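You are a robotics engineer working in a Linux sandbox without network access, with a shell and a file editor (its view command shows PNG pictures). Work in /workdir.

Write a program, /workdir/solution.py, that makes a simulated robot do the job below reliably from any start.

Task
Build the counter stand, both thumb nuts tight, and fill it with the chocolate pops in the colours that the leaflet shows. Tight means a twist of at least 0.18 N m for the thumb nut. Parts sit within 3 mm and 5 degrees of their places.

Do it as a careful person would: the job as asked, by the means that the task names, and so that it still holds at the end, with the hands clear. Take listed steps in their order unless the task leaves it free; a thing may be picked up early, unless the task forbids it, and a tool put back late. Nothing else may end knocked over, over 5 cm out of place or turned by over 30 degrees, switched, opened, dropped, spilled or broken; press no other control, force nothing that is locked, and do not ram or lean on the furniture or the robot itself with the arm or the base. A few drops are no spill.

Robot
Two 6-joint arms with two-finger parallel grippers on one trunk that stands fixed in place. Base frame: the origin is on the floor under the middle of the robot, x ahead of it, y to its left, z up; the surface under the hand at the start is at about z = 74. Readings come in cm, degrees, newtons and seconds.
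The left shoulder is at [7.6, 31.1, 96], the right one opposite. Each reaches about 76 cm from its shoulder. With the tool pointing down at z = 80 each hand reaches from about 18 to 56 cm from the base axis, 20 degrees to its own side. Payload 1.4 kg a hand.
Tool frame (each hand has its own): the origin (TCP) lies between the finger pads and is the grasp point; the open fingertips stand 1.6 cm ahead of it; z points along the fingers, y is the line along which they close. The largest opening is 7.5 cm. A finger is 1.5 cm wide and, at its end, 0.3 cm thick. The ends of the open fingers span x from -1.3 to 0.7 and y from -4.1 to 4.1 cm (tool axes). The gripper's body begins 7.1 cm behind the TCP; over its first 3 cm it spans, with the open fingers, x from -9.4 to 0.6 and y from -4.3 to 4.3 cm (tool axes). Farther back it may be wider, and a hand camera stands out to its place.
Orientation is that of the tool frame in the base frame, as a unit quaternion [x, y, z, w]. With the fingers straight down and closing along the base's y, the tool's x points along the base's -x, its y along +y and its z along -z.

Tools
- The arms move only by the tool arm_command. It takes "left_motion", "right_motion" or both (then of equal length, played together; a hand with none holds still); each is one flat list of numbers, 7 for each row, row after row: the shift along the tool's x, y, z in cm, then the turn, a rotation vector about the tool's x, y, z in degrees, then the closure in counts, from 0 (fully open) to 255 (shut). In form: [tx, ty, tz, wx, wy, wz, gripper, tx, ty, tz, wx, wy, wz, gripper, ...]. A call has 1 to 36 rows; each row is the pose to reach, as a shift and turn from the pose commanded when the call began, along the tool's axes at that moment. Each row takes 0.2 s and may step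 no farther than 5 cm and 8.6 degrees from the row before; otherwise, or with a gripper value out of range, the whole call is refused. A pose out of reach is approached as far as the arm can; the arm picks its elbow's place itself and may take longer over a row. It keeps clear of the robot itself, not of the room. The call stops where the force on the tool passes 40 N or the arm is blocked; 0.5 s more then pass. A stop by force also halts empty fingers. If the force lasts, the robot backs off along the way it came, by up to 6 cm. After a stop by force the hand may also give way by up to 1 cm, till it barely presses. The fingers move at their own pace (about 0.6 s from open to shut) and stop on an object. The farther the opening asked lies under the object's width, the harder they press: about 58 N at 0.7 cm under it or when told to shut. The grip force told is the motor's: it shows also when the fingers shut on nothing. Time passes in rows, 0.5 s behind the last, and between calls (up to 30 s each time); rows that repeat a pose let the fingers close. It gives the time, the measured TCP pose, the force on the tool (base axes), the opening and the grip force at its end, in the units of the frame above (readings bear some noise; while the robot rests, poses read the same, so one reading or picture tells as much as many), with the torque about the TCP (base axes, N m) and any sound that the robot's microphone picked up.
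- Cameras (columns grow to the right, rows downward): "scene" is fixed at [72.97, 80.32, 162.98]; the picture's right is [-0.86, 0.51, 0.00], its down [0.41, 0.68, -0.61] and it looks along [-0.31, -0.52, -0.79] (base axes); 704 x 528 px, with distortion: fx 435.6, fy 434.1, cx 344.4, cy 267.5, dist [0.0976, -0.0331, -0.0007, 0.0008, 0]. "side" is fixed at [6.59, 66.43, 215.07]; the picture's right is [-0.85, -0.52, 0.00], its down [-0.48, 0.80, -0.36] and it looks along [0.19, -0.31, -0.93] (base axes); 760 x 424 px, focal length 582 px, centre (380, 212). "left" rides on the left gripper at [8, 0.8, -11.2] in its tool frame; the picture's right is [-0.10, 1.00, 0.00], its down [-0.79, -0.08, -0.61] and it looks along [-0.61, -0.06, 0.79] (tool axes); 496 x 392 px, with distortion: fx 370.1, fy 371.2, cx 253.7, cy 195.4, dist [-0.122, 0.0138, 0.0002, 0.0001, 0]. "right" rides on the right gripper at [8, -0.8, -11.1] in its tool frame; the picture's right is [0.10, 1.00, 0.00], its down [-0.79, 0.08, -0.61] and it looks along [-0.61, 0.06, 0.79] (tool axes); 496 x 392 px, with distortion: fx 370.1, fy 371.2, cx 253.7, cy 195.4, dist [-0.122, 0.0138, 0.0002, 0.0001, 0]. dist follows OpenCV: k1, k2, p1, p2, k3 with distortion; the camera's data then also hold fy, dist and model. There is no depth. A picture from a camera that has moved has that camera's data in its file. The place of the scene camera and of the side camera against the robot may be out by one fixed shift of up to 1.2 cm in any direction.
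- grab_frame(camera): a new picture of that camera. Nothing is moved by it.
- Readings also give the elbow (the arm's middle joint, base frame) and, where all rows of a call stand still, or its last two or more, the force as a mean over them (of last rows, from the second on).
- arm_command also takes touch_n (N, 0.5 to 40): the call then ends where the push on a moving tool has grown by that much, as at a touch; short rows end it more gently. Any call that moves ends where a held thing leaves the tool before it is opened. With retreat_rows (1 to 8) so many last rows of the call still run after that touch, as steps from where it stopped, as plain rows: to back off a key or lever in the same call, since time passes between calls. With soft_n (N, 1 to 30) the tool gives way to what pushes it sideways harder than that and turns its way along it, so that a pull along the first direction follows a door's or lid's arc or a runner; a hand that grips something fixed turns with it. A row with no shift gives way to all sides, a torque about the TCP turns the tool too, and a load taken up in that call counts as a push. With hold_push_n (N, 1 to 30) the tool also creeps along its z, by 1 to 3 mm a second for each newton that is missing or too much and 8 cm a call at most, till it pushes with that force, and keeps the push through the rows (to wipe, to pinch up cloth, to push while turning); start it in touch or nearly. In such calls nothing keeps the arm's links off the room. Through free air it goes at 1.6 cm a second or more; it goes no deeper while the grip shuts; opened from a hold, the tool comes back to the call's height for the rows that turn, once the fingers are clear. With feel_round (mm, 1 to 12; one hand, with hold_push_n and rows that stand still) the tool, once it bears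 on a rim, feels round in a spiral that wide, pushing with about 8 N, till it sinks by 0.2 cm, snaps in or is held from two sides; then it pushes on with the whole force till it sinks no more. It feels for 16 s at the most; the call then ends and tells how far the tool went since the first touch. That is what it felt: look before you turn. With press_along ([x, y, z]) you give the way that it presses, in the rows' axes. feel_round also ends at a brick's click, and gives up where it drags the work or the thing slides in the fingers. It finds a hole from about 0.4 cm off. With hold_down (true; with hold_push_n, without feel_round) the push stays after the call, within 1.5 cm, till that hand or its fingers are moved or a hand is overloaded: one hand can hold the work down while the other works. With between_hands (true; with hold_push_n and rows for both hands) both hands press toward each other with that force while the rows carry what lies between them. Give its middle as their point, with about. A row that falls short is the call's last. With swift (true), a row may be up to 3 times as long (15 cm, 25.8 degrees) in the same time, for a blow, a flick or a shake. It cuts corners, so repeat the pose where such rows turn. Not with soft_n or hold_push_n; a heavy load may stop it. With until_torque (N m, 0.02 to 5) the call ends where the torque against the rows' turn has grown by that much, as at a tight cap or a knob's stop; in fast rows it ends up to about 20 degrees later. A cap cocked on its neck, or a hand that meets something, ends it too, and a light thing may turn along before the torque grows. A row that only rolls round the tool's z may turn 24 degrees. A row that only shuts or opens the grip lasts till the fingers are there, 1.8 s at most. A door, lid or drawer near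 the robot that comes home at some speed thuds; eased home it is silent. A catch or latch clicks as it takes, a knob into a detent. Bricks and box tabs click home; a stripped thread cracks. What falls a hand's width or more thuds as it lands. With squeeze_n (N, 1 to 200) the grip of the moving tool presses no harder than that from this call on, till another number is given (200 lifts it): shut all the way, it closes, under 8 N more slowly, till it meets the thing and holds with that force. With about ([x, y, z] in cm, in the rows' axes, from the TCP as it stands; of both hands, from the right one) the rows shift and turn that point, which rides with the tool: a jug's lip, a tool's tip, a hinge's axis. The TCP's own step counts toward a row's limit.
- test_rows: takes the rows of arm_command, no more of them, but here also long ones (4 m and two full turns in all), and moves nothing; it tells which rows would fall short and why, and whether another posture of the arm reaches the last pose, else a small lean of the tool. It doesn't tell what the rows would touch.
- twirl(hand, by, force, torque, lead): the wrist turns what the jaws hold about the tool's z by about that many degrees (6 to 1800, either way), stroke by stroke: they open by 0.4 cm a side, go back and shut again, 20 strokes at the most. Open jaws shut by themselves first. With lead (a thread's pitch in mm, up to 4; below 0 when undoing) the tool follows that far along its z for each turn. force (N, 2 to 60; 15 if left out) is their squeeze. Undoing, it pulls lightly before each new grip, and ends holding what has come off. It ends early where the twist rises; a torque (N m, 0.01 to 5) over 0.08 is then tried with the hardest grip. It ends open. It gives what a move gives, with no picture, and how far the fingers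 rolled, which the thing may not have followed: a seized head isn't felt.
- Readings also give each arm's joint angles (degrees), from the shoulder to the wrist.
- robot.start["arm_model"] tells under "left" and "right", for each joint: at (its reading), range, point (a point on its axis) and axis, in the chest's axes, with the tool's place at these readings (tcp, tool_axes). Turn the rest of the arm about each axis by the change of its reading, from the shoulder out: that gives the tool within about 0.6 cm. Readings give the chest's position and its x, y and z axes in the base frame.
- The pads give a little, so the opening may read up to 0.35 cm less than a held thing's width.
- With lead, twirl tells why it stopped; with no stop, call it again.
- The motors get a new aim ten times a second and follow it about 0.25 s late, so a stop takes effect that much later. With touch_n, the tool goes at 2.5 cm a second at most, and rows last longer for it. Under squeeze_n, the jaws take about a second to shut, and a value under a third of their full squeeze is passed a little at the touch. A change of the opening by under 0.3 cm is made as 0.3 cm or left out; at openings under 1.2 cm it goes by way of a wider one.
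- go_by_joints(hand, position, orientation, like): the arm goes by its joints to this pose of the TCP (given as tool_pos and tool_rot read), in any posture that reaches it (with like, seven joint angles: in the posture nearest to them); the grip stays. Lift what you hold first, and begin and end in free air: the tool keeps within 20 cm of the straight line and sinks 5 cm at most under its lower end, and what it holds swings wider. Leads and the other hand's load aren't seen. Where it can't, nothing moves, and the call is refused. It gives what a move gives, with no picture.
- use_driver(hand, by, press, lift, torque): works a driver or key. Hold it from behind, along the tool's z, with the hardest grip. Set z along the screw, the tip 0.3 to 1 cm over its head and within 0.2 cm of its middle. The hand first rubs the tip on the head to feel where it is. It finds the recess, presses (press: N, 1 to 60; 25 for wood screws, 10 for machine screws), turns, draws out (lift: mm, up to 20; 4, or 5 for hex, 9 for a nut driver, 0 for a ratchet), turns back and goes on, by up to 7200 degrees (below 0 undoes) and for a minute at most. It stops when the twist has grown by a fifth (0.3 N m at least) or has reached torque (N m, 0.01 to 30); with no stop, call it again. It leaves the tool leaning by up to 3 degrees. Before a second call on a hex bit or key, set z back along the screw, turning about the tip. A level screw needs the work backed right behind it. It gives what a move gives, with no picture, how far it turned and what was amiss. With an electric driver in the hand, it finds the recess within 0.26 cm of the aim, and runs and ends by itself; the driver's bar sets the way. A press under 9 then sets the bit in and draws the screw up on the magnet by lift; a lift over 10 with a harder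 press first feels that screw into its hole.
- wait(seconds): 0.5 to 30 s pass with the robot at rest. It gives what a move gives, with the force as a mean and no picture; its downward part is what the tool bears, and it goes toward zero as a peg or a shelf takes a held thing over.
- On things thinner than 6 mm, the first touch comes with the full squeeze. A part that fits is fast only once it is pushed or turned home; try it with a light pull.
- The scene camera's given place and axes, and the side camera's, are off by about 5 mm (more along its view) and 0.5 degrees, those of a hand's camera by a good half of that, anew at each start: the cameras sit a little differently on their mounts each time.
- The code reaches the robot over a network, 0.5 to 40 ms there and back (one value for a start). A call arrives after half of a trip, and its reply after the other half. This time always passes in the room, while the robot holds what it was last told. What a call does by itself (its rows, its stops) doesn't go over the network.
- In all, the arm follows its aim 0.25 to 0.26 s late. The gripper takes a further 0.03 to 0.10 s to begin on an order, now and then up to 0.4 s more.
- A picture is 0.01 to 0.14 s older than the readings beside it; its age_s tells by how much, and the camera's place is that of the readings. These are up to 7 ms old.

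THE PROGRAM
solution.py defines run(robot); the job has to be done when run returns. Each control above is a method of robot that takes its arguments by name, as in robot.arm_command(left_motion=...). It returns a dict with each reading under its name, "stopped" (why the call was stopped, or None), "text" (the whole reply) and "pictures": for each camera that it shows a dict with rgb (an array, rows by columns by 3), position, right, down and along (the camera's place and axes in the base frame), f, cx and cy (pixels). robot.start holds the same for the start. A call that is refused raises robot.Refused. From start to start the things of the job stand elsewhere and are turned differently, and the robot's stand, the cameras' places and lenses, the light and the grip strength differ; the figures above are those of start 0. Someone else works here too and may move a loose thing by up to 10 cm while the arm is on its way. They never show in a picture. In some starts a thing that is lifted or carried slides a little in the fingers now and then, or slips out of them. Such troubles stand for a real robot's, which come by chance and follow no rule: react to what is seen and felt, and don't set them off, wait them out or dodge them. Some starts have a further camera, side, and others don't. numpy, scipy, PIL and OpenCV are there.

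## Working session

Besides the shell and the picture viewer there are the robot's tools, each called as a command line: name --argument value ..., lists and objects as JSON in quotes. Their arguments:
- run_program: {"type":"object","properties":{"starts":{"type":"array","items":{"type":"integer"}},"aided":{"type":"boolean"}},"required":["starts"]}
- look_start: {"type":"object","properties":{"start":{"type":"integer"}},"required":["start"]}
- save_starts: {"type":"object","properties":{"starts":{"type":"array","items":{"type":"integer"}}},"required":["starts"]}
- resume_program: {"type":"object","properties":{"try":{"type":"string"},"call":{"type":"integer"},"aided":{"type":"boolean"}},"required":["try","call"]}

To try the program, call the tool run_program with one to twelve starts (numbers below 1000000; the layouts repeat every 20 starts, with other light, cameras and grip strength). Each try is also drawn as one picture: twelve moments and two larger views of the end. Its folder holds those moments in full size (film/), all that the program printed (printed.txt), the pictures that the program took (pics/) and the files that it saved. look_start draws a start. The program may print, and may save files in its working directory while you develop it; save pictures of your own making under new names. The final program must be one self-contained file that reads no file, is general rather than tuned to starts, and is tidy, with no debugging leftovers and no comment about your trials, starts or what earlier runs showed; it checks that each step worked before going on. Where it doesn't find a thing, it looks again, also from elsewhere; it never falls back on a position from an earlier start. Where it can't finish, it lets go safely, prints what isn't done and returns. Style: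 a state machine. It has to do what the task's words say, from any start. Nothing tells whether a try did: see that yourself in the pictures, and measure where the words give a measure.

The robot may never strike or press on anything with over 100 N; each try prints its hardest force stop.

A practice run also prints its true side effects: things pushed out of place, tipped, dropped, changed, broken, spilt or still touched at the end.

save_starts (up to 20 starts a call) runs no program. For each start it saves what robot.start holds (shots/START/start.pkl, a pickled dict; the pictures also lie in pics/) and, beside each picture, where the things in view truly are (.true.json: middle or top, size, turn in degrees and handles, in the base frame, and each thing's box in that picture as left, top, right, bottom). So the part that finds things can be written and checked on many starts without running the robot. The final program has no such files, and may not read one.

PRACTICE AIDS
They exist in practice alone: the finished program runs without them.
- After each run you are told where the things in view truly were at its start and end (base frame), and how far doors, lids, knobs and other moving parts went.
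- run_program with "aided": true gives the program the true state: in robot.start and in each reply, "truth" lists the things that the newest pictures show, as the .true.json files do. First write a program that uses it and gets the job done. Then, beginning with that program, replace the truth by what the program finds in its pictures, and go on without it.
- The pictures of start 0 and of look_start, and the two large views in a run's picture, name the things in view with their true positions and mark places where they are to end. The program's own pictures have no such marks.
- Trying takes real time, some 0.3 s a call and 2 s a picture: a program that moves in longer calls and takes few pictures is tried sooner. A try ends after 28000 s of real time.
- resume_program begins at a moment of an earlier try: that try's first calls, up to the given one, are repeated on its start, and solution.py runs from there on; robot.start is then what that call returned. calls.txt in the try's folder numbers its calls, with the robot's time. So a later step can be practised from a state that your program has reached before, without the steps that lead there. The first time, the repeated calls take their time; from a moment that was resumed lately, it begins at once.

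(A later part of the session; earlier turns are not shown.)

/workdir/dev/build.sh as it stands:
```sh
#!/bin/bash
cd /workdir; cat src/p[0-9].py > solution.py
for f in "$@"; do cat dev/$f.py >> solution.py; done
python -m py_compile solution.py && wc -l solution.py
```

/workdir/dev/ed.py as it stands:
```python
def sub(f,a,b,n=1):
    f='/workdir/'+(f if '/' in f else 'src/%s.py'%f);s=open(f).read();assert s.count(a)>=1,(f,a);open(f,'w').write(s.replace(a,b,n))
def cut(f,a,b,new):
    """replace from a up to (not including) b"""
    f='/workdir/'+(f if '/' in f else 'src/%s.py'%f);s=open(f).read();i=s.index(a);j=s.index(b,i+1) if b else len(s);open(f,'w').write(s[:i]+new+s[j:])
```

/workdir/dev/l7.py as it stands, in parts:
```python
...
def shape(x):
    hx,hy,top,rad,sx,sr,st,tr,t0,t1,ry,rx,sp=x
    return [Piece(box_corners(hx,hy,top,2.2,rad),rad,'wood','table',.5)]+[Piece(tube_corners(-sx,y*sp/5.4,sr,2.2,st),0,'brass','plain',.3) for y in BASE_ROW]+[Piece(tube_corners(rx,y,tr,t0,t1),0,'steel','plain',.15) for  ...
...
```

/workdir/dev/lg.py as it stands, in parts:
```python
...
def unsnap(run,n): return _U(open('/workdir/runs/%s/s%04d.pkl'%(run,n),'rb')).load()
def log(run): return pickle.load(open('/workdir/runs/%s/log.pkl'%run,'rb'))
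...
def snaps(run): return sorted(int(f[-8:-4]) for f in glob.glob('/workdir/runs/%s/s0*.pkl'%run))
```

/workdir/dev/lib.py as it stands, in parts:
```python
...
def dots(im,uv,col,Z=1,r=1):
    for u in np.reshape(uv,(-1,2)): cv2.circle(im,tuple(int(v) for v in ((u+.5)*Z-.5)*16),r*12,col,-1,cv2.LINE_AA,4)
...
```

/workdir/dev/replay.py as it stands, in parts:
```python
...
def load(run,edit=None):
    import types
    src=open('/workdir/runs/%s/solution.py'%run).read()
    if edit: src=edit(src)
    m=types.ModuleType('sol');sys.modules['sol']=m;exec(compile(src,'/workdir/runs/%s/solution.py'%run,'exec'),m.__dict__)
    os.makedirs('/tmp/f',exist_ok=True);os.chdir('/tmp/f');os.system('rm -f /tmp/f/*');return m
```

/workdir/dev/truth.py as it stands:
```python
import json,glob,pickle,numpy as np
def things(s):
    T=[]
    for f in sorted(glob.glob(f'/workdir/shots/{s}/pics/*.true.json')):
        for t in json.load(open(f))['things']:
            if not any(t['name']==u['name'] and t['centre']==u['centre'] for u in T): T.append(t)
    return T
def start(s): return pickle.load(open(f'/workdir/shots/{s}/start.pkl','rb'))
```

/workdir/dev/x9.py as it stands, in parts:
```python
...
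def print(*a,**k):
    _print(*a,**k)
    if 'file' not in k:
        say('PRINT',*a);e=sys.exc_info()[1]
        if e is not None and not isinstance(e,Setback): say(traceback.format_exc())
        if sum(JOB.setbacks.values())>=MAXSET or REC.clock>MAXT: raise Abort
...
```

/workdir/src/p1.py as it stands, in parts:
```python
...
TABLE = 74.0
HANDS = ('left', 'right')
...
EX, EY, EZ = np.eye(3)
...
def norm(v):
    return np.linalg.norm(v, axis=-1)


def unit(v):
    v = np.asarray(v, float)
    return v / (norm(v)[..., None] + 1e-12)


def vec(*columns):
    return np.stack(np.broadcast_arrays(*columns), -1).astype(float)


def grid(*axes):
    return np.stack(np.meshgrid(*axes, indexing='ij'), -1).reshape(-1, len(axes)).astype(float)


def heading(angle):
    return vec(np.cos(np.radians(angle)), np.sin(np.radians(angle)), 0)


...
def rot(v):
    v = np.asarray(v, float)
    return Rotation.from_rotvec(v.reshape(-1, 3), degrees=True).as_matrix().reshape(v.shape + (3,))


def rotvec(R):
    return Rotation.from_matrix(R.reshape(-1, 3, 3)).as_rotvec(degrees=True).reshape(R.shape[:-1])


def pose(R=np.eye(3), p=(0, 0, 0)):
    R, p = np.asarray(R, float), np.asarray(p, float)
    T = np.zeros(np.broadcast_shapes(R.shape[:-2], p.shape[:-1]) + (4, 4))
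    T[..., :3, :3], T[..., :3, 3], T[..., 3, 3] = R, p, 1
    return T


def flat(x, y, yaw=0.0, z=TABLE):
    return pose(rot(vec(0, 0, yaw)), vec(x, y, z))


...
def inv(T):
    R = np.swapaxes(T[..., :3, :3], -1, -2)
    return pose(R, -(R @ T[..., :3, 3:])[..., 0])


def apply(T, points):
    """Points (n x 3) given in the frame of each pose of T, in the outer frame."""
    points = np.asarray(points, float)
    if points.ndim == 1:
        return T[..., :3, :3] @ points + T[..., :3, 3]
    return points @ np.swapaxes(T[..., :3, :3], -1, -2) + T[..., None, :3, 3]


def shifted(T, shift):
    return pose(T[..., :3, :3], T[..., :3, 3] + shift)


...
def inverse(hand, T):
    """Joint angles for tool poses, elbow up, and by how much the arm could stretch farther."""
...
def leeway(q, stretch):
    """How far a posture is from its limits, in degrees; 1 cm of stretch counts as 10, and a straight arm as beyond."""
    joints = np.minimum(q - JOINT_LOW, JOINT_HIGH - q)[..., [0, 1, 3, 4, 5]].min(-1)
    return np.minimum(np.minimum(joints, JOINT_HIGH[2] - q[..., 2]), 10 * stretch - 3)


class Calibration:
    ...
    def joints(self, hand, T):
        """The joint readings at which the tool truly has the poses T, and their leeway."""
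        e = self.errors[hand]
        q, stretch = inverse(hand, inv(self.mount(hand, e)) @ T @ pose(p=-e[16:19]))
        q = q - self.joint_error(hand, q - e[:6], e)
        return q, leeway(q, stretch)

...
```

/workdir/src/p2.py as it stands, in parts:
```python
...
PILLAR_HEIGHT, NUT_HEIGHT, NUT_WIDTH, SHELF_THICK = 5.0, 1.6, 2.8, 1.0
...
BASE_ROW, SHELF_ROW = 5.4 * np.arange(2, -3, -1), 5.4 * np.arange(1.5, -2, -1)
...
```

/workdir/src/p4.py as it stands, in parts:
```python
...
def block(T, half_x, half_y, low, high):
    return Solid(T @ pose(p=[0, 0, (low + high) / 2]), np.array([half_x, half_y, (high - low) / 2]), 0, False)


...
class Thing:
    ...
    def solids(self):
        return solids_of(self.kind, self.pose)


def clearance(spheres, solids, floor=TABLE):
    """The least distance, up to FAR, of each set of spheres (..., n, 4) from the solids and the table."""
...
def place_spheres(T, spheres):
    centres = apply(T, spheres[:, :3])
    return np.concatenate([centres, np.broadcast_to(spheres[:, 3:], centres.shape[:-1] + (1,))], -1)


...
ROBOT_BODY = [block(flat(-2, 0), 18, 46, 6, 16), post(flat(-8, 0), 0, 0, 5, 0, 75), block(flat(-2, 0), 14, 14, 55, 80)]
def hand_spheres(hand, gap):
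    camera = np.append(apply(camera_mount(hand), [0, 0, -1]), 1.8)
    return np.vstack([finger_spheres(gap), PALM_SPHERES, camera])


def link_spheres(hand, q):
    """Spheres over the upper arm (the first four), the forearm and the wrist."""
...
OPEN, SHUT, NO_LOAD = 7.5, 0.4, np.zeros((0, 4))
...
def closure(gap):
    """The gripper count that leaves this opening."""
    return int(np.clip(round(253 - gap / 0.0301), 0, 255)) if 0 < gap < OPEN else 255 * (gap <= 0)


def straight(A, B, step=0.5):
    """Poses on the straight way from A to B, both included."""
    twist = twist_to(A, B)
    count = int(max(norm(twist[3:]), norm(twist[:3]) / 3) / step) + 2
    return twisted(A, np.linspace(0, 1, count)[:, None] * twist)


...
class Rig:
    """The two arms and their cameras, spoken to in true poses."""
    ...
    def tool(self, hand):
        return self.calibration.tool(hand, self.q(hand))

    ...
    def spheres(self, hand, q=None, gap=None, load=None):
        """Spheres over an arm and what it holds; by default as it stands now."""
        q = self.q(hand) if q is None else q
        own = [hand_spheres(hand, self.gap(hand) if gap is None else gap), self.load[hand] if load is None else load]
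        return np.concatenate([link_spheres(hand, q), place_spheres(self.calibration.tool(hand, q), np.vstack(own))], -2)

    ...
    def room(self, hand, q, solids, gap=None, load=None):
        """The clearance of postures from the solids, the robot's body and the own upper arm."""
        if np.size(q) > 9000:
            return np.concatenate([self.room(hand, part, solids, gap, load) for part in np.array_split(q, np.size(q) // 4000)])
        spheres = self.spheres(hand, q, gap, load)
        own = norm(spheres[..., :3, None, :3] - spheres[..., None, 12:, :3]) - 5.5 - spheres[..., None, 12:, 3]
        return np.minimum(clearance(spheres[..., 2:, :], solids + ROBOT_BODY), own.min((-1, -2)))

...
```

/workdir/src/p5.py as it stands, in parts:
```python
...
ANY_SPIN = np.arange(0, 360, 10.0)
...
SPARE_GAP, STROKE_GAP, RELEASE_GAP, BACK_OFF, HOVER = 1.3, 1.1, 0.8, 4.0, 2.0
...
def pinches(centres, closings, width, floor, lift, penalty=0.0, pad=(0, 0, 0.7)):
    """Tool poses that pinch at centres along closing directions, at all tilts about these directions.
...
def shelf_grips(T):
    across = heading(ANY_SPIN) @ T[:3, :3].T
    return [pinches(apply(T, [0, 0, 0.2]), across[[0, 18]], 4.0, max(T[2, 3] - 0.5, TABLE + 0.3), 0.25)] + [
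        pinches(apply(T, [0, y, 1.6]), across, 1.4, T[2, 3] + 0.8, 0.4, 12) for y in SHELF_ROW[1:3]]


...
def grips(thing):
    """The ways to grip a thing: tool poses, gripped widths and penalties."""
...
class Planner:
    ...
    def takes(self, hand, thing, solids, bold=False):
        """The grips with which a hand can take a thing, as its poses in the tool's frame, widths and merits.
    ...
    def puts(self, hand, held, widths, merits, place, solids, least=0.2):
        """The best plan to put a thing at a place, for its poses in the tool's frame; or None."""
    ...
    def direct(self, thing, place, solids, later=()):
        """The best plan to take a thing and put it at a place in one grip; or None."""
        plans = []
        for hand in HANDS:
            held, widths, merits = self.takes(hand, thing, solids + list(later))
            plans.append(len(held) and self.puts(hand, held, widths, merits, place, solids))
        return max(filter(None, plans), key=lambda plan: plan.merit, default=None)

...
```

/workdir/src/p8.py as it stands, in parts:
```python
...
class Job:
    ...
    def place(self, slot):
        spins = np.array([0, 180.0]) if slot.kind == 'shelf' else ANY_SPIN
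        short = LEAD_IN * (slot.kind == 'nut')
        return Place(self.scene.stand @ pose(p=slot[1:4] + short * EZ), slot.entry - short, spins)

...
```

```bash
cd /workdir/dev; rm -rf /tmp/src_022; cp -r ../src /tmp/src_022; cat > tmp.py <<'E'
from ed import *
sub('p5','''    across = heading(ANY_SPIN) @ T[:3, :3].T
    return [pinches(apply(T, [0, 0, 0.2]), across[[0, 18]], 4.0, max(T[2, 3] - 0.5, TABLE + 0.3), 0.25)] + [
        pinches(apply(T, [0, y, 1.6]), across, 1.4, T[2, 3] + 0.8, 0.4, 12) for y in SHELF_ROW[1:3]]
''','''    across, slope = heading(ANY_SPIN) @ T[:3, :3].T, abs(T[2, 0])
    floor = max(T[2, 3] - SHELF_THICK / 2 - 2 * slope, TABLE + 0.28)
    sets = [pinches(apply(T, [0, 0, 0.2]), unit(across[[0, 18]] * [1, 1, 0.75]), 4.0, floor, 0.6 + slope)]
    return sets + [pinches(apply(T, [0, y, 1.6]), across, 1.4, T[2, 3] + 0.8, 0.4, 12) for y in SHELF_ROW[1:3]]
''')
E
python tmp.py; ./build.sh dbg x9; cat lib.py | head -20; cat > tmp.py <<'E'
from lg import *
run='022_start156';L=log(run)
j=unsnap(run,176);j.rig.reply=L[176][2]
sh=[t for t in j.scene.loose if t.kind=='shelf'][0];P=j.planner
slot=j.slots[2];solids=j.scene.solids(sh)
tools,widths,pen=grips(sh);print(len(tools),(widths==4).sum())
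for hand in HANDS:
    ways = np.stack([tools, tools @ pose(p=-1.3 * EZ), tools @ pose(p=-2.6 * EZ), tools @ pose(p=-BACK_OFF * EZ),shifted(tools, 2.5 * EZ)], 1)
    q,m=P.joints(hand,ways);m=m.min(1)
    print(hand,'reach',(m>1).sum(),((m>1)&(widths==4)).sum())
    for k in np.flatnonzero((widths==4)&(m>-10)):
        r=[j.rig.room(hand,q[k],s,5.3,NO_LOAD).min() for s in ([],solids,sh.solids)]
        if hand=='left': print(k,tools[k,:3,2].round(2),tools[k,:3,1].round(2),round(m[k],1),np.round(r,2),q[k,0].round(0))
    h,w,me=P.takes(hand,sh,solids);print(hand,len(h),me.max(initial=-99),np.unique(w))
    if len(h): print(P.puts(hand,h,w,me,j.place(slot),solids))
E
python tmp.py
```

```text
2597 solution.py
import glob,os,sys,pickle
os.environ['OMP_NUM_THREADS']=os.environ['OPENBLAS_NUM_THREADS']='1'
for _f in sorted(glob.glob('/workdir/src/p[0-9].py')): exec(compile(open(_f).read(),_f,'exec'))
from mont import mont
import truth
np.set_printoptions(precision=2,suppress=True,linewidth=200)
cv2.setNumThreads(1)
def bgr(p,Z=1,g=.8):
    im=cv2.cvtColor(np.clip((p.rgb/255.)**g*255,0,255).astype(np.uint8),cv2.COLOR_RGB2BGR)
    return cv2.resize(im,None,fx=Z,fy=Z,interpolation=cv2.INTER_CUBIC)
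def dots(im,uv,col,Z=1,r=1):
    for u in np.reshape(uv,(-1,2)): cv2.circle(im,tuple(int(v) for v in ((u+.5)*Z-.5)*16),r*12,col,-1,cv2.LINE_AA,4)
def draw(im,p,shape,T,Z=1,col=(0,0,255)):
    for piece in shape:
        P,N=outline(piece,T,p.eye);s=p.sees(P);dots(im,p.project(P[s]),col,Z);dots(im,p.project(P[~s]),(255,0,255),Z)
def rd(r,h): return pose(Rotation.from_quat(r[h+'_tool_rot']).as_matrix(),r[h+'_tool_pos'])
248 50
left reach 130 21
7 [ 0.23  0.11 -0.97] [ 0.97 -0.04  0.23] -7.3 [-3.15 -3.15 -3.15] [ 30.  -8.  85.  -6.   0. 125.]
8 [ 0.23  0.23 -0.95] [ 0.97 -0.04  0.23] -3.0 [-3.07 -3.07 -3.07] [ 21.  -5.  88. -15.   9. 116.]
9 [ 0.22  0.35 -0.91] [ 0.97 -0.04  0.23] -4.6 [-3.01 -3.01 -3.01] [ 10.   3.  90. -25.  19. 106.]
10 [ 0.22  0.46 -0.86] [ 0.97 -0.04  0.23] -4.2 [-2.91 -2.91 -2.91] [  1.  14.  89. -33.  29.  97.]
11 [ 0.21  0.57 -0.8 ] [ 0.97 -0.04  0.23] -1.9 [-2.76 -2.76 -2.76] [ -8.  25.  87. -36.  38.  87.]
12 [ 0.19  0.66 -0.72] [ 0.97 -0.04  0.23] 1.4 [-2.72 -2.72 -2.72] [-14.  34.  83. -34.  45.  78.]
20 [ 0.18  0.73 -0.66] [ 0.97 -0.04  0.23] 4.5 [-2.47 -2.47 -2.47] [-18.  39.  79. -29.  50.  71.]
21 [ 0.17  0.76 -0.63] [ 0.97 -0.04  0.23] 6.6 [-2.87 -2.87 -2.87] [-19.  42.  77. -26.  53.  67.]
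22 [ 0.17  0.78 -0.6 ] [ 0.97 -0.04  0.23] 8.1 [-3.21 -3.21 -3.21] [-21.  44.  75. -24.  54.  64.]
23 [ 0.16  0.8  -0.57] [ 0.97 -0.04  0.23] 9.6 [-3.46 -3.46 -3.46] [-21.  46.  73. -21.  56.  61.]
24 [ 0.16  0.82 -0.54] [ 0.97 -0.04  0.23] 11.2 [-3.71 -3.71 -3.71] [-22.  48.  72. -17.  57.  58.]
25 [ 0.19  0.66 -0.72] [-0.97  0.04 -0.23] -6.8 [-3.46 -3.46 -3.46] [ 20.  -5.  92. -32.  35. -60.]
26 [ 0.21  0.57 -0.8 ] [-0.97  0.04 -0.23] -4.4 [-3.42 -3.42 -3.42] [ 30. -10.  89. -24.  24. -52.]
27 [ 0.22  0.46 -0.86] [-0.97  0.04 -0.23] -0.8 [-3.21 -3.21 -3.21] [ 39. -11.  86. -18.  14. -46.]
28 [ 0.22  0.35 -0.91] [-0.97  0.04 -0.23] 3.7 [-3.19 -3.19 -3.19] [ 45.  -8.  81. -12.   6. -40.]
29 [ 0.23  0.23 -0.95] [-0.97  0.04 -0.23] 8.8 [-3.14 -3.14 -3.14] [ 51.  -3.  76.  -7.  -0. -35.]
30 [ 0.23  0.11 -0.97] [-0.97  0.04 -0.23] 14.4 [-3.07 -3.07 -3.07] [ 55.   2.  71.  -1.  -5. -31.]
31 [ 0.23 -0.01 -0.97] [-0.97  0.04 -0.23] 20.3 [-3.01 -3.01 -3.01] [ 58.   9.  65.   6. -10. -27.]
32 [ 0.22 -0.13 -0.97] [-0.97  0.04 -0.23] 26.5 [-2.9 -2.9 -2.9] [ 60.  15.  58.  13. -13. -23.]
33 [ 0.21 -0.25 -0.95] [-0.97  0.04 -0.23] 32.9 [-2.17 -2.17 -2.17] [ 62.  21.  52.  20. -16. -19.]
34 [ 0.2  -0.37 -0.91] [-0.97  0.04 -0.23] 39.4 [-1.73 -1.73 -1.73] [ 64.  28.  46.  27. -18. -16.]
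35 [ 0.18 -0.48 -0.86] [-0.97  0.04 -0.23] 42.6 [-1.36 -1.36 -1.36] [ 64.  34.  39.  35. -20. -12.]
36 [ 0.16 -0.58 -0.8 ] [-0.97  0.04 -0.23] 36.1 [-1.08 -1.08 -1.08] [ 65.  41.  32.  42. -21.  -9.]
37 [ 0.14 -0.67 -0.72] [-0.97  0.04 -0.23] 29.0 [-1.32 -1.32 -1.32] [ 65.  48.  26.  50. -22.  -6.]
38 [ 0.18  0.73 -0.66] [-0.97  0.04 -0.23] -7.4 [-3.45 -3.45 -3.45] [ 13.   2.  92. -37.  43. -66.]
39 [ 0.17  0.76 -0.63] [-0.97  0.04 -0.23] -7.1 [-3.44 -3.44 -3.44] [  9.   7.  92. -39.  48. -71.]
40 [ 0.17  0.78 -0.6 ] [-0.97  0.04 -0.23] -6.7 [-3.46 -3.46 -3.46] [  6.  10.  92. -39.  51. -74.]
41 [ 0.16  0.8  -0.57] [-0.97  0.04 -0.23] -6.1 [-3.46 -3.46 -3.46] [  3.  13.  91. -39.  54. -77.]
42 [ 0.16  0.82 -0.54] [-0.97  0.04 -0.23] -5.2 [-3.46 -3.46 -3.46] [  1.  16.  90. -38.  57. -81.]
43 [ 0.15  0.85 -0.5 ] [-0.97  0.04 -0.23] -6.1 [-3.44 -3.44 -3.44] [ -3.  19.  88. -35.  61. -88.]
45 [ 0.13 -0.74 -0.66] [-0.97  0.04 -0.23] 23.8 [-2.29 -2.29 -2.29] [ 65.  53.  21.  55. -23.  -4.]
46 [ 0.12 -0.77 -0.63] [-0.97  0.04 -0.23] 20.6 [-2.87 -2.87 -2.87] [ 65.  56.  18.  58. -23.  -2.]
47 [ 0.11 -0.79 -0.6 ] [-0.97  0.04 -0.23] 18.4 [-3.21 -3.21 -3.21] [ 65.  58.  16.  60. -23.  -1.]
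48 [ 0.1  -0.81 -0.57] [-0.97  0.04 -0.23] 16.2 [-3.46 -3.46 -3.46] [ 65.  60.  14.  63. -24.  -0.]
49 [ 0.1  -0.83 -0.54] [-0.97  0.04 -0.23] 13.9 [-3.71 -3.71 -3.71] [ 65.  61.  12.  65. -24.   1.]
left 5 1.9282051753683564 [1.4]
None
right reach 0 0
right 0 -99.0 []
```

View /workdir/runs/022_start156/pics/000_scene.png

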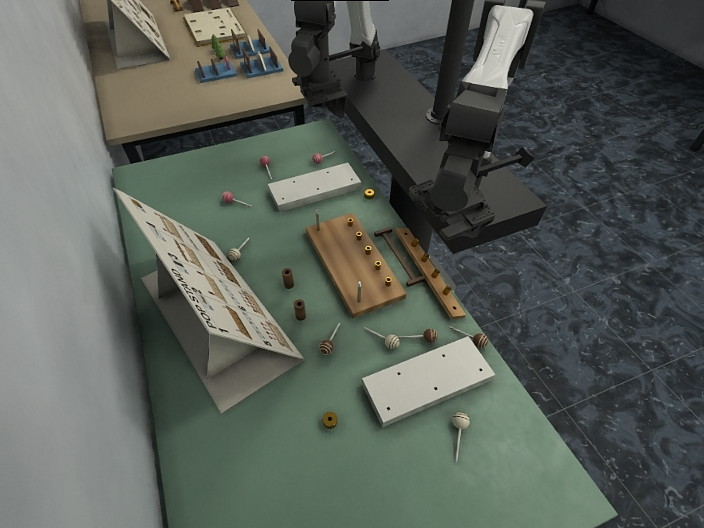

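```bash
cd /workdir/dev; cat > tmp.py <<'E'
from lg import *
import re
# all 'meet the robot' events in all runs, with model clearance
for run in sorted(glob.glob('/workdir/runs/0*_start*')):
    try: D=open(run+'/dbg.txt').read()
    except: continue
    for l in D.splitlines():
        if "robot's body" in l or 'meet its' in l or 'meet itself' in l: print(run[-12:],l[:150])
run='022_start153';L=log(run);j=unsnap(run,[n for n in snaps(run) if n<833][-1])
for n in (832,833,834):
    j.rig.reply=L[n][2];h=[k for k in L[n][1] if 'motion' in k][0][:-7];S=j.rig.spheres(h)
    c=[clearance(s[None],ROBOT_BODY,0) for s in S];k=int(np.argmin(c[2:]))+2
    print(n,h,j.rig.tool(h)[:3,3],j.rig.q(h),k,len(S),S[k],c[k])
E
python tmp.py; grep -l "test_rows" *.py
```

```text
022_start153 [833 1362s] SHORT ["h, approached as far as the arm can: row 2 (row 2: the arm would meet the robot's body; short by 0.4 cm and 1.0 degrees)"]
022_start153 [834 1363s] SHORT ["h, approached as far as the arm can: row 2 (row 2: the arm would meet the robot's body; short by 0.8 cm and 1.0 degrees)"]
832 right [26.58 -1.78 77.41] [ 50.32  21.05  43.1    5.73  24.94 -94.45] 56 93 [18.04 -3.48 84.81  1.2 ] 0.8362373014706705
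833 right [26.55 -1.77 77.39] [ 50.34  21.14  42.99   5.9   25.   -94.46] 56 93 [18.02 -3.47 84.81  1.2 ] 0.8248392861267668
834 right [26.54 -1.76 77.39] [ 50.37  21.15  42.99   5.88  24.99 -94.43] 56 93 [18.02 -3.46 84.81  1.2 ] 0.8154730422725252
x1.py
```

```bash
cd /workdir/dev; cat x1.py | head -40; cat > tmp.py <<'E'
from lg import *
import json
ims=[]
for cam in ('scene','side'):
    d='/workdir/runs/022_start156/pics/000_%s'%cam
    J=json.load(open(d+'.json'));im=cv2.imread(d+'.png');Z=2
    im=(255*(im/255.)**.6).astype(np.uint8)
    im=cv2.resize(im,None,fx=Z,fy=Z,interpolation=cv2.INTER_CUBIC)
    R=np.array([J['right'],J['down'],J['along']]);K=np.array([[J['f'],0,J['cx']],[0,J.get('fy',J['f']),J['cy']],[0,0,1]])
    pr=lambda P:cv2.projectPoints((np.array(P,float)-J['position'])@R.T,np.zeros(3),np.zeros(3),K,np.array(J.get('dist',[0]*5),float))[0][:,0]
    C=grid([-20,16],[-46,46],[80,90])
    for a in C:
        for b in C:
            if (a!=b).sum()==1: dots(im,pr(np.linspace(a,b,40)),(0,0,255),Z,2)
    ims.append(im[:700,500:1400] if cam=='scene' else im[:700,200:1300])
cv2.imwrite('/workdir/v/a.png',np.hstack(ims))
E
python tmp.py
```

```text
def run(robot):
    x=X(robot)
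    r=x.go('left',tool([30,28,95],[0,0,-1],[-1,0,0]));x.rep('left')
    print(r['text']);print({k:type(v) for k,v in r.items()});print(list(r['pictures']),r['wall'])
    r=x.call('grab_frame',camera='left');print(r['text'],list(r.keys()),r['wall'])
    r=x.call('test_rows',left_motion=[-30,0,10,0,0,0,0]);print(r['text'],list(r.keys()))
    r=x.call('wait',seconds=1);print(r['text'],r['wall']);x.rep('left')
    for p,z,xx in [([32,22,90],[0,0,-1],[-1,0,0]),([36,30,86],[0,0,-1],[-1,0,0]),([42,32,88],[0,0,-1],[-1,0,0]),([42,32,88],[0,0,-1],[0,-1,0]),([40,22,92],[-.4,0,-1],[-1,0,0]),([34,22,95],[.5,0,-1],[-1,0,0])]:
        x.go('left',tool(p,z,xx));x.rep('left');r=x.call('grab_frame',camera='left')
    x.go('left',tool([32,22,90],[0,0,-1],[-1,0,0]));x.rep('left')
    for d in [(.1,0,0)]*6+[(-.1,0,0)]*8+[(0,.1,0)]*6+[(0,-.1,0)]*8:
        T=x.cmd['left'].copy();T[:3,3]+=d;x.go('left',T);x.rep('left',str(d))
    for g in (100,150,200,255):
        x.setgrip('left',g);x.rep('left',g);x.call('grab_frame',camera='left')
    x.save()
```

View /workdir/v/a.png

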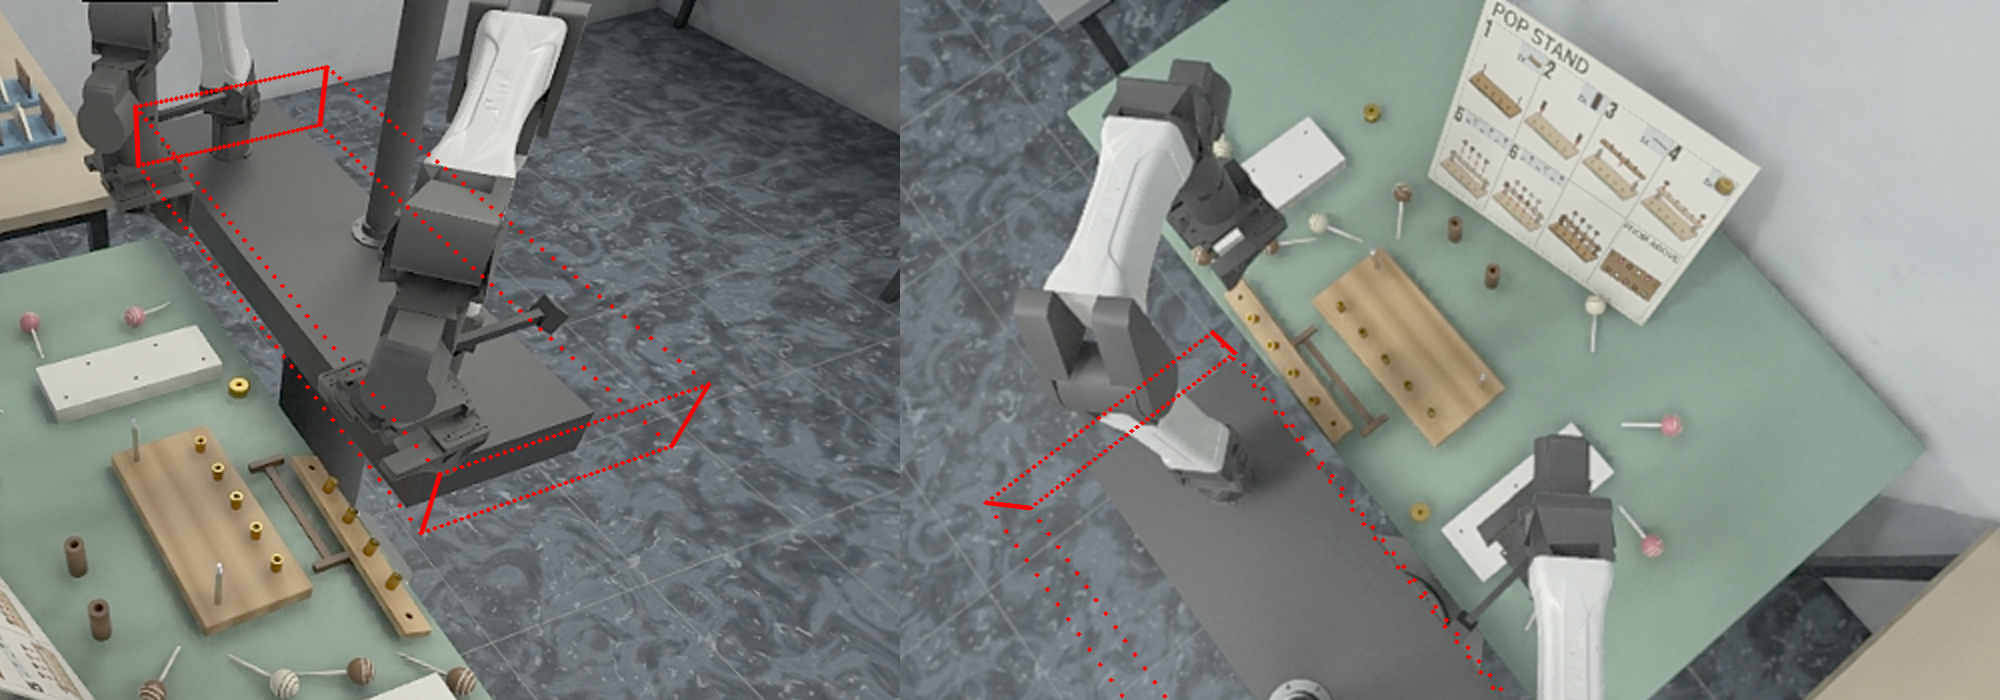

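```bash
cd /workdir/dev; cat > x10.py <<'E'

def run(robot):
    import pickle,re
    rig=Rig(robot);out=[];hand='left';rng=np.random.default_rng(1)
    A=rig.aim[hand]
    while len(out)<260:
        tilt=heading(rng.uniform(0,360))*rng.uniform(0,55)
        R=rot(tilt)@rot(rng.uniform(0,360)*EZ)@np.diag([-1.,1,-1])
        T=pose(R,[30,rng.uniform(0,62) if len(out)%2 else rng.uniform(36,56),rng.uniform(75,79) if len(out)%4<3 else rng.uniform(79,90)])
        P=shifted(T,vec(-np.arange(0,24,.1),0,0));q,s=inverse(hand,P);m=leeway(q,s)
        S=np.concatenate([link_spheres(hand,q),place_spheres(P,hand_spheres(hand,4.0))],-2)
        c=clearance(S[:,2:],[block(flat(-2,0),17.5,41,6,14)],0)
        if c.min()>-1.5 or c[0]<2.99: continue
        a=np.argmax(c<2.99);b=np.argmax(c<-1.5)
        a=max(a-12,0)
        if (m[a:b]<2).any(): continue
        k=np.linspace(a,b,28).astype(int)
        top=shifted(P[a],[4,0,6])
        if leeway(*inverse(hand,top))<2: continue
        rows=np.concatenate([straight(A,top)[[-1]],P[k]])
        steps=inv(A)@rows
        r=robot.test_rows(left_motion=np.column_stack([steps[:,:3,3],rotvec(steps[:,:3,:3]),np.full(len(rows),closure(4.0))]).ravel().tolist())
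        out.append((rows,r['text']))
        if len(out)<3: print(r['text'][:600])
    pickle.dump(out,open('probe.pkl','wb'))
E
./build.sh x10
```

```text
2488 solution.py
```

run_program --starts '[156]'

```text
start 156: the program ran to its end; ended at 7 s after 260 calls; force stops 0; side effects: none; picture: runs/023_start156/film.png
truly, at the start (base frame, cm): stand base middle [37.7, 32.5, 78.7], turned -89.0 degrees; stand shelf middle [21.7, 42.4, 76.0], turned 88.0 degrees; wooden pillar middle [55.0, 42.2, 76.5], turned 10.0 degrees; wooden pillar middle [54.6, 32.5, 76.5], turned 88.0 degrees; milk chocolate pop middle [23.2, 61.7, 74.9], turned -149.0 degrees; white chocolate pop middle [62.4, 17.0, 74.9], turned 130.0 degrees; ruby chocolate pop middle [46.6, -11.1, 74.9], turned -3.0 degrees; milk chocolate pop middle [50.7, 50.7, 74.9], turned 135.0 degrees; white chocolate pop middle [36.8, 79.5, 74.9], turned -38.0 degrees; ruby chocolate pop middle [28.6, -10.0, 74.9], turned 110.0 degrees; milk chocolate pop middle [33.5, 57.8, 74.9], turned 58.0 degrees; white chocolate pop middle [40.7, 54.6, 74.9], turned -149.0 degrees; ruby chocolate pop middle [58.6, -0.5, 74.9], turned 48.0 degrees; thumb nut middle [57.8, 67.4, 74.8], turned -45.0 degrees; thumb nut middle [23.2, 11.3, 74.8], turned 44.0 degrees; drying block middle [36.5, 2.5, 75.3], turned -90.0 degrees
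truly, at the end (base frame, cm): stand base middle [37.7, 32.5, 78.7], turned -89.0 degrees; stand shelf middle [21.7, 42.4, 76.0], turned 88.0 degrees; wooden pillar middle [55.0, 42.2, 76.5], turned 10.0 degrees; wooden pillar middle [54.6, 32.5, 76.5], turned 88.0 degrees; milk chocolate pop middle [23.2, 61.7, 74.9], turned -149.0 degrees; white chocolate pop middle [62.4, 17.0, 74.9], turned 130.0 degrees; ruby chocolate pop middle [46.6, -11.1, 74.9], turned -3.0 degrees; milk chocolate pop middle [50.7, 50.7, 74.9], turned 135.0 degrees; white chocolate pop middle [36.8, 79.5, 74.9], turned -38.0 degrees; ruby chocolate pop middle [28.6, -10.0, 74.9], turned 110.0 degrees; milk chocolate pop middle [33.5, 57.8, 74.9], turned 58.0 degrees; white chocolate pop middle [40.7, 54.6, 74.9], turned -149.0 degrees; ruby chocolate pop middle [58.6, -0.5, 74.9], turned 48.0 degrees; thumb nut middle [57.8, 67.4, 74.8], turned -45.0 degrees; thumb nut middle [23.2, 11.3, 74.8], turned 44.0 degrees; drying block middle [36.5, 2.5, 75.3], turned -90.0 degrees
left hand would fall short: row 9, 10, 11, 12, 13, 14, 15, 16, 17, 18, 19, 20, 21, 22, 23, 24, 25, 26, 27, 28, 29 (row 9: the arm would meet the robot's body; short by 0.5 cm and 0.0 degrees; no clear posture reaches the last pose from here)
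left hand would fall short: row 12, 13, 14, 15, 16, 17, 18, 19, 20, 21, 22, 23, 24, 25, 26, 27, 28, 29 (row 12: the arm would meet the robot's body; short by 0.3 cm and 0.0 degrees; no clear posture reaches the last pose from here)
```

```bash
cd /workdir/dev; cat > tmp.py <<'E'
from lg import *
import re
from scipy.optimize import least_squares
out=pickle.load(open('/workdir/runs/023_start156/probe.pkl','rb'));hand='left'
D=[]
from collections import Counter
why=Counter()
for rows,text in out:
    m=re.search(r'\(row (\d+): ([^;]*); short by ([\d.]+) cm and ([\d.]+)',text)
    why[m.group(2) if m else text[:40]]+=1
    if m and 'body' in m.group(2) and int(m.group(1))>2:
        k=int(m.group(1))-1;T=shifted(rows[k],[float(m.group(3)),0,0]);D.append((T,1,float(m.group(4))))
    elif not m: D.append((rows[-1],0,0))
print(why)
T=np.array([d[0] for d in D]);hit=np.array([d[1] for d in D])==1;q=inverse(hand,T)[0]
S=np.concatenate([link_spheres(hand,q),place_spheres(T,hand_spheres(hand,4.0))],-2)[:,2:]
f=lambda p:clearance(S,[block(flat(-2,0),p[0]+2,p[1],p[3],p[2])],0)
for p in ([16,46,16,6],[15.5,41,14,6]):
    c=f(p);print(p,np.percentile(c[hit],[0,5,25,50,75,95,100]),np.percentile(c[~hit],[0,25,50,100]) if (~hit).any() else '')
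r=least_squares(lambda p:f(p)[hit],[16,42,15,6],loss='soft_l1',f_scale=.3,diff_step=1e-2);print(r.x);c=f(r.x);print(np.percentile(c[hit],[0,5,25,50,75,95,100]))
B=[block(flat(-2,0),r.x[0]+2,r.x[1],r.x[3],r.x[2])]
who=np.array([clearance(S[:,[i]],B,0) for i in range(S.shape[1])]).argmin(0)
H=hand_spheres(hand,4.0)
for i in np.unique(who[hit]):
    s=hit&(who==i);print(i,H[i-10] if i>=10 else 'link',s.sum(),np.sort(c[s])[[0,s.sum()//2,-1]])
E
python tmp.py
```

```text
Counter({"the arm would meet the robot's body": 225, 'the arm would meet the other arm': 24, 'every row is in reach': 10, 'joint 4 at its end (1 is at the shoulder)': 1})
[16, 46, 16, 6] [-3.49 -2.4  -0.55  0.68  1.72  2.32  2.44] [-2.29 -2.09 -2.06 -2.02]
[15.5, 41, 14, 6] [-1.49 -0.57  0.69  1.93  2.71  3.    3.  ] [-1.59 -1.56 -1.54 -1.5 ]
[17.83 44.14 10.99  5.82]
[-2.01 -1.64 -0.56  0.01  0.4   0.77  3.  ]
0 link 1 [3. 3. 3.]
10 [-0.5   2.16  1.44  0.16] 2 [-0.87  1.37  1.37]
12 [0.52 2.16 1.44 0.16] 8 [-1.01  0.07  1.79]
13 [-0.5  -2.16  1.44  0.16] 1 [0.45 0.45 0.45]
15 [ 0.52 -2.16  1.44  0.16] 6 [-1.74 -0.3   0.23]
18 [0.5  2.21 0.8  0.21] 1 [0.01 0.01 0.01]
21 [ 0.5  -2.21  0.8   0.21] 1 [2.37 2.37 2.37]
22 [-1.5   2.27  0.    0.27] 1 [0.32 0.32 0.32]
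25 [0.45 2.27 0.   0.27] 1 [-0.29 -0.29 -0.29]
33 [ 0.4   2.35 -1.    0.35] 3 [-0.54 -0.27  0.65]
37 [ 0.4  -2.35 -1.    0.35] 5 [-0.7   0.44  0.75]
38 [-2.9   2.52 -2.2   0.52] 1 [0.73 0.73 0.73]
41 [ 0.2   2.52 -2.2   0.52] 5 [-0.09  0.46  0.92]
45 [ 0.2  -2.52 -2.2   0.52] 8 [-1.3   0.4   0.69]
46 [-4.6  2.8 -3.6  0.8] 1 [0.49 0.49 0.49]
48 [-1.6  2.8 -3.6  0.8] 1 [0.24 0.24 0.24]
49 [-0.1  2.8 -3.6  0.8] 7 [-0.76  0.28  0.56]
52 [-1.6 -2.8 -3.6  0.8] 1 [0.14 0.14 0.14]
53 [-0.1 -2.8 -3.6  0.8] 15 [-0.77  0.28  1.83]
54 [-9.2  3.2 -5.9  1.2] 9 [-0.79  0.15  0.91]
55 [-7.44  3.2  -5.9   1.2 ] 3 [0.15 0.49 0.75]
56 [-5.68  3.2  -5.9   1.2 ] 2 [0.12 0.18 0.18]
57 [-3.92  3.2  -5.9   1.2 ] 1 [0.01 0.01 0.01]
58 [-2.16  3.2  -5.9   1.2 ] 1 [0.3 0.3 0.3]
59 [-0.4  3.2 -5.9  1.2] 16 [-0.94  0.33  0.81]
60 [-9.2 -3.2 -5.9  1.2] 13 [-0.3   0.13  0.78]
62 [-5.68 -3.2  -5.9   1.2 ] 1 [1.22 1.22 1.22]
65 [-0.4 -3.2 -5.9  1.2] 17 [-1.01  0.28  0.68]
66 [-8.3 -3.3 -8.2  1.4] 1 [0.34 0.34 0.34]
69 [-8.3  3.3 -8.2  1.4] 3 [-0.92  0.11  0.27]
74 [-3.1 -3.3 -8.2  1.4] 1 [-0.51 -0.51 -0.51]
77 [-3.1  3.3 -8.2  1.4] 4 [-0.21  0.15  0.26]
78 [-0.5 -3.3 -8.2  1.4] 23 [-1.64 -0.13  0.46]
80 [-0.5  1.1 -8.2  1.4] 1 [-0.9 -0.9 -0.9]
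81 [-0.5  3.3 -8.2  1.4] 11 [-0.31 -0.08  0.42]
82 [ -4.4   0.  -11.    3.2] 1 [-2.01 -2.01 -2.01]
83 [ -4.4   0.  -14.    3.2] 2 [-1.68 -0.95 -0.95]
90 [  8.65   0.86 -11.94   1.8 ] 41 [-1.89 -1.21  0.66]
```

```bash
cd /workdir/dev; cat > tmp.py <<'E'
from lg import *
import re
from scipy.optimize import least_squares
out=pickle.load(open('/workdir/runs/023_start156/probe.pkl','rb'));hand='left'
D=[]
for rows,text in out:
    m=re.search(r'\(row (\d+): ([^;]*); short by ([\d.]+) cm and ([\d.]+)',text)
    if m and 'body' in m.group(2) and int(m.group(1))>2:
        k=int(m.group(1))-1;D.append(((rows[k]+rows[k-1])/2,float(m.group(3)),float(m.group(4)),rows[k][0,3]-rows[k-1][0,3]))
T=np.array([d[0] for d in D]);q=inverse(hand,T)[0];print(np.percentile([d[1:] for d in D],[5,50,95],axis=0))
for gap in (0.5,4,7.5):
  H=hand_spheres(hand,gap)
  for cam in (1.8,0.5):
    H[-1,3]=cam
    S=np.concatenate([link_spheres(hand,q),place_spheres(T,H)],-2)[:,2:]
    def cl(p,S):
        c=np.array([-2,0,74+(p[2]+p[3])/2]);h=np.array([p[0]+2,p[1],(p[2]-p[3])/2]);o=np.abs(S[...,:3]-c)-h
        return norm(np.maximum(o,0))+np.minimum(o.max(-1),0)-S[...,3]
    f=lambda p:cl(p,S).min(-1)-p[4]
    r=least_squares(f,[15.5,42,12,6,2],loss='soft_l1',f_scale=.2,diff_step=1e-2,bounds=([14,38,8,3,0],[18,46,17,8,4]));c=f(r.x)
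    print(gap,cam,r.x,np.percentile(c,[0,5,25,50,75,95,100]))
    who=cl(r.x,S).argmin(1)
    if cam==.5:
      for nm,s in (('link',who<10),('tip',(who>=10)&(who<38)),('finger',(who>=38)&(who<66)),('palm',(who>=66)&(who<82)),('rest',(who>=82)&(who<90)),('cam',who==90)):
        if s.any(): print('   ',nm,s.sum(),np.percentile(c[s],[0,10,50,90,100]))
E
python tmp.py
```

```text
[[ 0.3  0.  -0.5]
 [ 0.4  0.  -0.3]
 [ 0.7  0.  -0.2]]
0.5 1.8 [18.   43.98 11.26  7.85  0.  ] [-2.46 -2.01 -0.62 -0.1   0.72  1.84  3.3 ]
0.5 0.5 [17.83 43.95 12.37  6.71  0.  ] [-2.37 -1.45 -0.54 -0.02  0.54  1.68  2.51]
    link 1 [-2.37 -2.37 -2.37 -2.37 -2.37]
    tip 20 [-2.   -1.45  0.11  1.27  2.23]
    finger 39 [-1.73 -0.9   0.33  1.84  2.3 ]
    palm 117 [-1.99 -0.76  0.07  1.    2.51]
    rest 8 [-2.22 -2.2  -0.96 -0.44 -0.03]
    cam 35 [-0.99 -0.82 -0.49  0.23  1.06]
4 1.8 [17.6  44.06 10.95  6.47  0.  ] [-2.06 -1.63 -0.57  0.    0.35  0.81  3.51]
4 0.5 [17.45 44.14 12.46  5.71  0.  ] [-2.13 -1.12 -0.44 -0.03  0.37  0.67  2.72]
    link 1 [-1.99 -1.99 -1.99 -1.99 -1.99]
    tip 27 [-1.66 -1.4  -0.22  0.57  2.26]
    finger 91 [-1.37 -0.49  0.23  0.67  0.87]
    palm 60 [-1.61 -0.85  0.02  0.45  2.72]
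    rest 7 [-2.13 -1.98 -1.04 -0.52 -0.4 ]
    cam 34 [-0.76 -0.56 -0.18  0.16  0.49]
7.5 1.8 [14.98 42.66 10.8   6.04  1.35] [-0.94 -0.58 -0.21  0.02  0.17  0.37  3.45]
7.5 0.5 [15.15 42.58 11.77  6.29  1.3 ] [-0.93 -0.48 -0.17  0.    0.16  0.82  3.13]
    link 1 [-0.93 -0.93 -0.93 -0.93 -0.93]
    tip 36 [-0.67 -0.37 -0.21  0.06  2.89]
    finger 137 [-0.75 -0.29 -0.01  0.22  3.13]
    palm 7 [-0.88 -0.72 -0.06  0.15  0.25]
    rest 7 [-0.64 -0.55 -0.03  0.18  0.36]
    cam 32 [-0.14  0.21  0.57  0.84  0.92]
```

```bash
cd /workdir/dev; cat > tmp.py <<'E'
from lg import *
run='022_start156';L=log(run)
j=unsnap(run,176);j.rig.reply=L[176][2]
sh=[t for t in j.scene.loose if t.kind=='shelf'][0];P=j.planner
slot=j.slots[2];solids=j.scene.solids(sh)
old=shelf_grips
for rad in (1.5,2.0):
  ROBOT_BODY[0]=block(flat(-2, 0), 17, 42.6, 6, 12)._replace(radius=rad)
  for off in (0,2.7,5.4):
    def shelf_grips(T):
        across, slope = heading(ANY_SPIN) @ T[:3, :3].T, abs(T[2, 0])
        floor = max(T[2, 3] - SHELF_THICK / 2 - 2 * slope, TABLE + 0.28)
        return [pinches(apply(T, [0, off, 0.2]), unit(across[[0, 18]] * [1, 1, 0.75]), 4.0, floor, 0.6 + slope)]
    hand='left'
    h,w,me=P.takes(hand,sh,solids);print(rad,off,hand,len(h),me.max(initial=-99).round(1),[(sh.pose@inv(x))[:3,2].round(2).tolist() for x in h[np.argsort(-me)[:3]]])
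    if len(h):
        p=P.puts(hand,h,w,me,j.place(slot),solids);print('   ',p and (p.merit,(p.target@inv(p.grip))[:3,2]))
  shelf_grips=old
  p=P.direct(sh,j.place(slot),solids);print('all',p and (p.merit,p.width,(p.target@inv(p.grip))[:3,2]))
E
python tmp.py; grep -n "SHELF_ROW =" ../src/*.py; grep -n "SHELF_ROW,.*=" ../src/p2.py
```

```text
1.5 0 left 35 2.1 [[-0.09, -0.13, -0.99], [-0.09, -0.13, -0.99], [-0.34, 0.12, -0.93]]
    (np.float64(24.558072236600577), array([-0.06, -0.  , -1.  ]))
1.5 2.7 left 35 2.1 [[-0.09, -0.13, -0.99], [-0.09, -0.13, -0.99], [-0.34, 0.12, -0.93]]
    (np.float64(24.558072236600577), array([-0.06, -0.  , -1.  ]))
1.5 5.4 left 35 2.1 [[-0.09, -0.13, -0.99], [-0.09, -0.13, -0.99], [-0.34, 0.12, -0.93]]
    (np.float64(24.558072236600577), array([-0.06, -0.  , -1.  ]))
all (np.float64(24.558072236600577), np.float64(1.4), array([-0.06, -0.  , -1.  ]))
2.0 0 left 28 2.1 [[-0.09, -0.13, -0.99], [-0.09, -0.13, -0.99], [-0.34, 0.12, -0.93]]
    (np.float64(22.658924291993397), array([-0.17,  0.03, -0.98]))
2.0 2.7 left 28 2.1 [[-0.09, -0.13, -0.99], [-0.09, -0.13, -0.99], [-0.34, 0.12, -0.93]]
    (np.float64(22.658924291993397), array([-0.17,  0.03, -0.98]))
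2.0 5.4 left 28 2.1 [[-0.09, -0.13, -0.99], [-0.09, -0.13, -0.99], [-0.34, 0.12, -0.93]]
    (np.float64(22.658924291993397), array([-0.17,  0.03, -0.98]))
all (np.float64(22.658924291993397), np.float64(1.4), array([-0.17,  0.03, -0.98]))
../src/p2.py:24:BASE_ROW, SHELF_ROW = 5.4 * np.arange(2, -3, -1), 5.4 * np.arange(1.5, -2, -1)
```

```bash
cd /workdir/dev; sed -i 's/^    hand=.left.$/    import lib;lib.shelf_grips=shelf_grips;hand="left"/; s/^  shelf_grips=old/  lib.shelf_grips=old/' tmp.py; python tmp.py
```

```text
1.5 0 left 0 -99.0 []
1.5 2.7 left 3 12.2 [[0.21, -0.25, -0.95], [0.2, -0.37, -0.91], [0.18, -0.48, -0.86]]
    (np.float64(35.103883354037094), array([ 0.07,  0.24, -0.97]))
1.5 5.4 left 3 12.2 [[0.21, -0.25, -0.95], [0.2, -0.37, -0.91], [0.18, -0.48, -0.86]]
    (np.float64(35.09340758796887), array([ 0.07,  0.24, -0.97]))
all (np.float64(24.558072236600577), np.float64(1.4), array([-0.06, -0.  , -1.  ]))
2.0 0 left 0 -99.0 []
2.0 2.7 left 2 12.1 [[0.2, -0.37, -0.91], [0.18, -0.48, -0.86]]
    (np.float64(34.582815890486444), array([ 0.06,  0.36, -0.93]))
2.0 5.4 left 2 12.1 [[0.2, -0.37, -0.91], [0.18, -0.48, -0.86]]
    (np.float64(34.51833298035029), array([ 0.06,  0.36, -0.93]))
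all (np.float64(22.658924291993397), np.float64(1.4), array([-0.17,  0.03, -0.98]))
```

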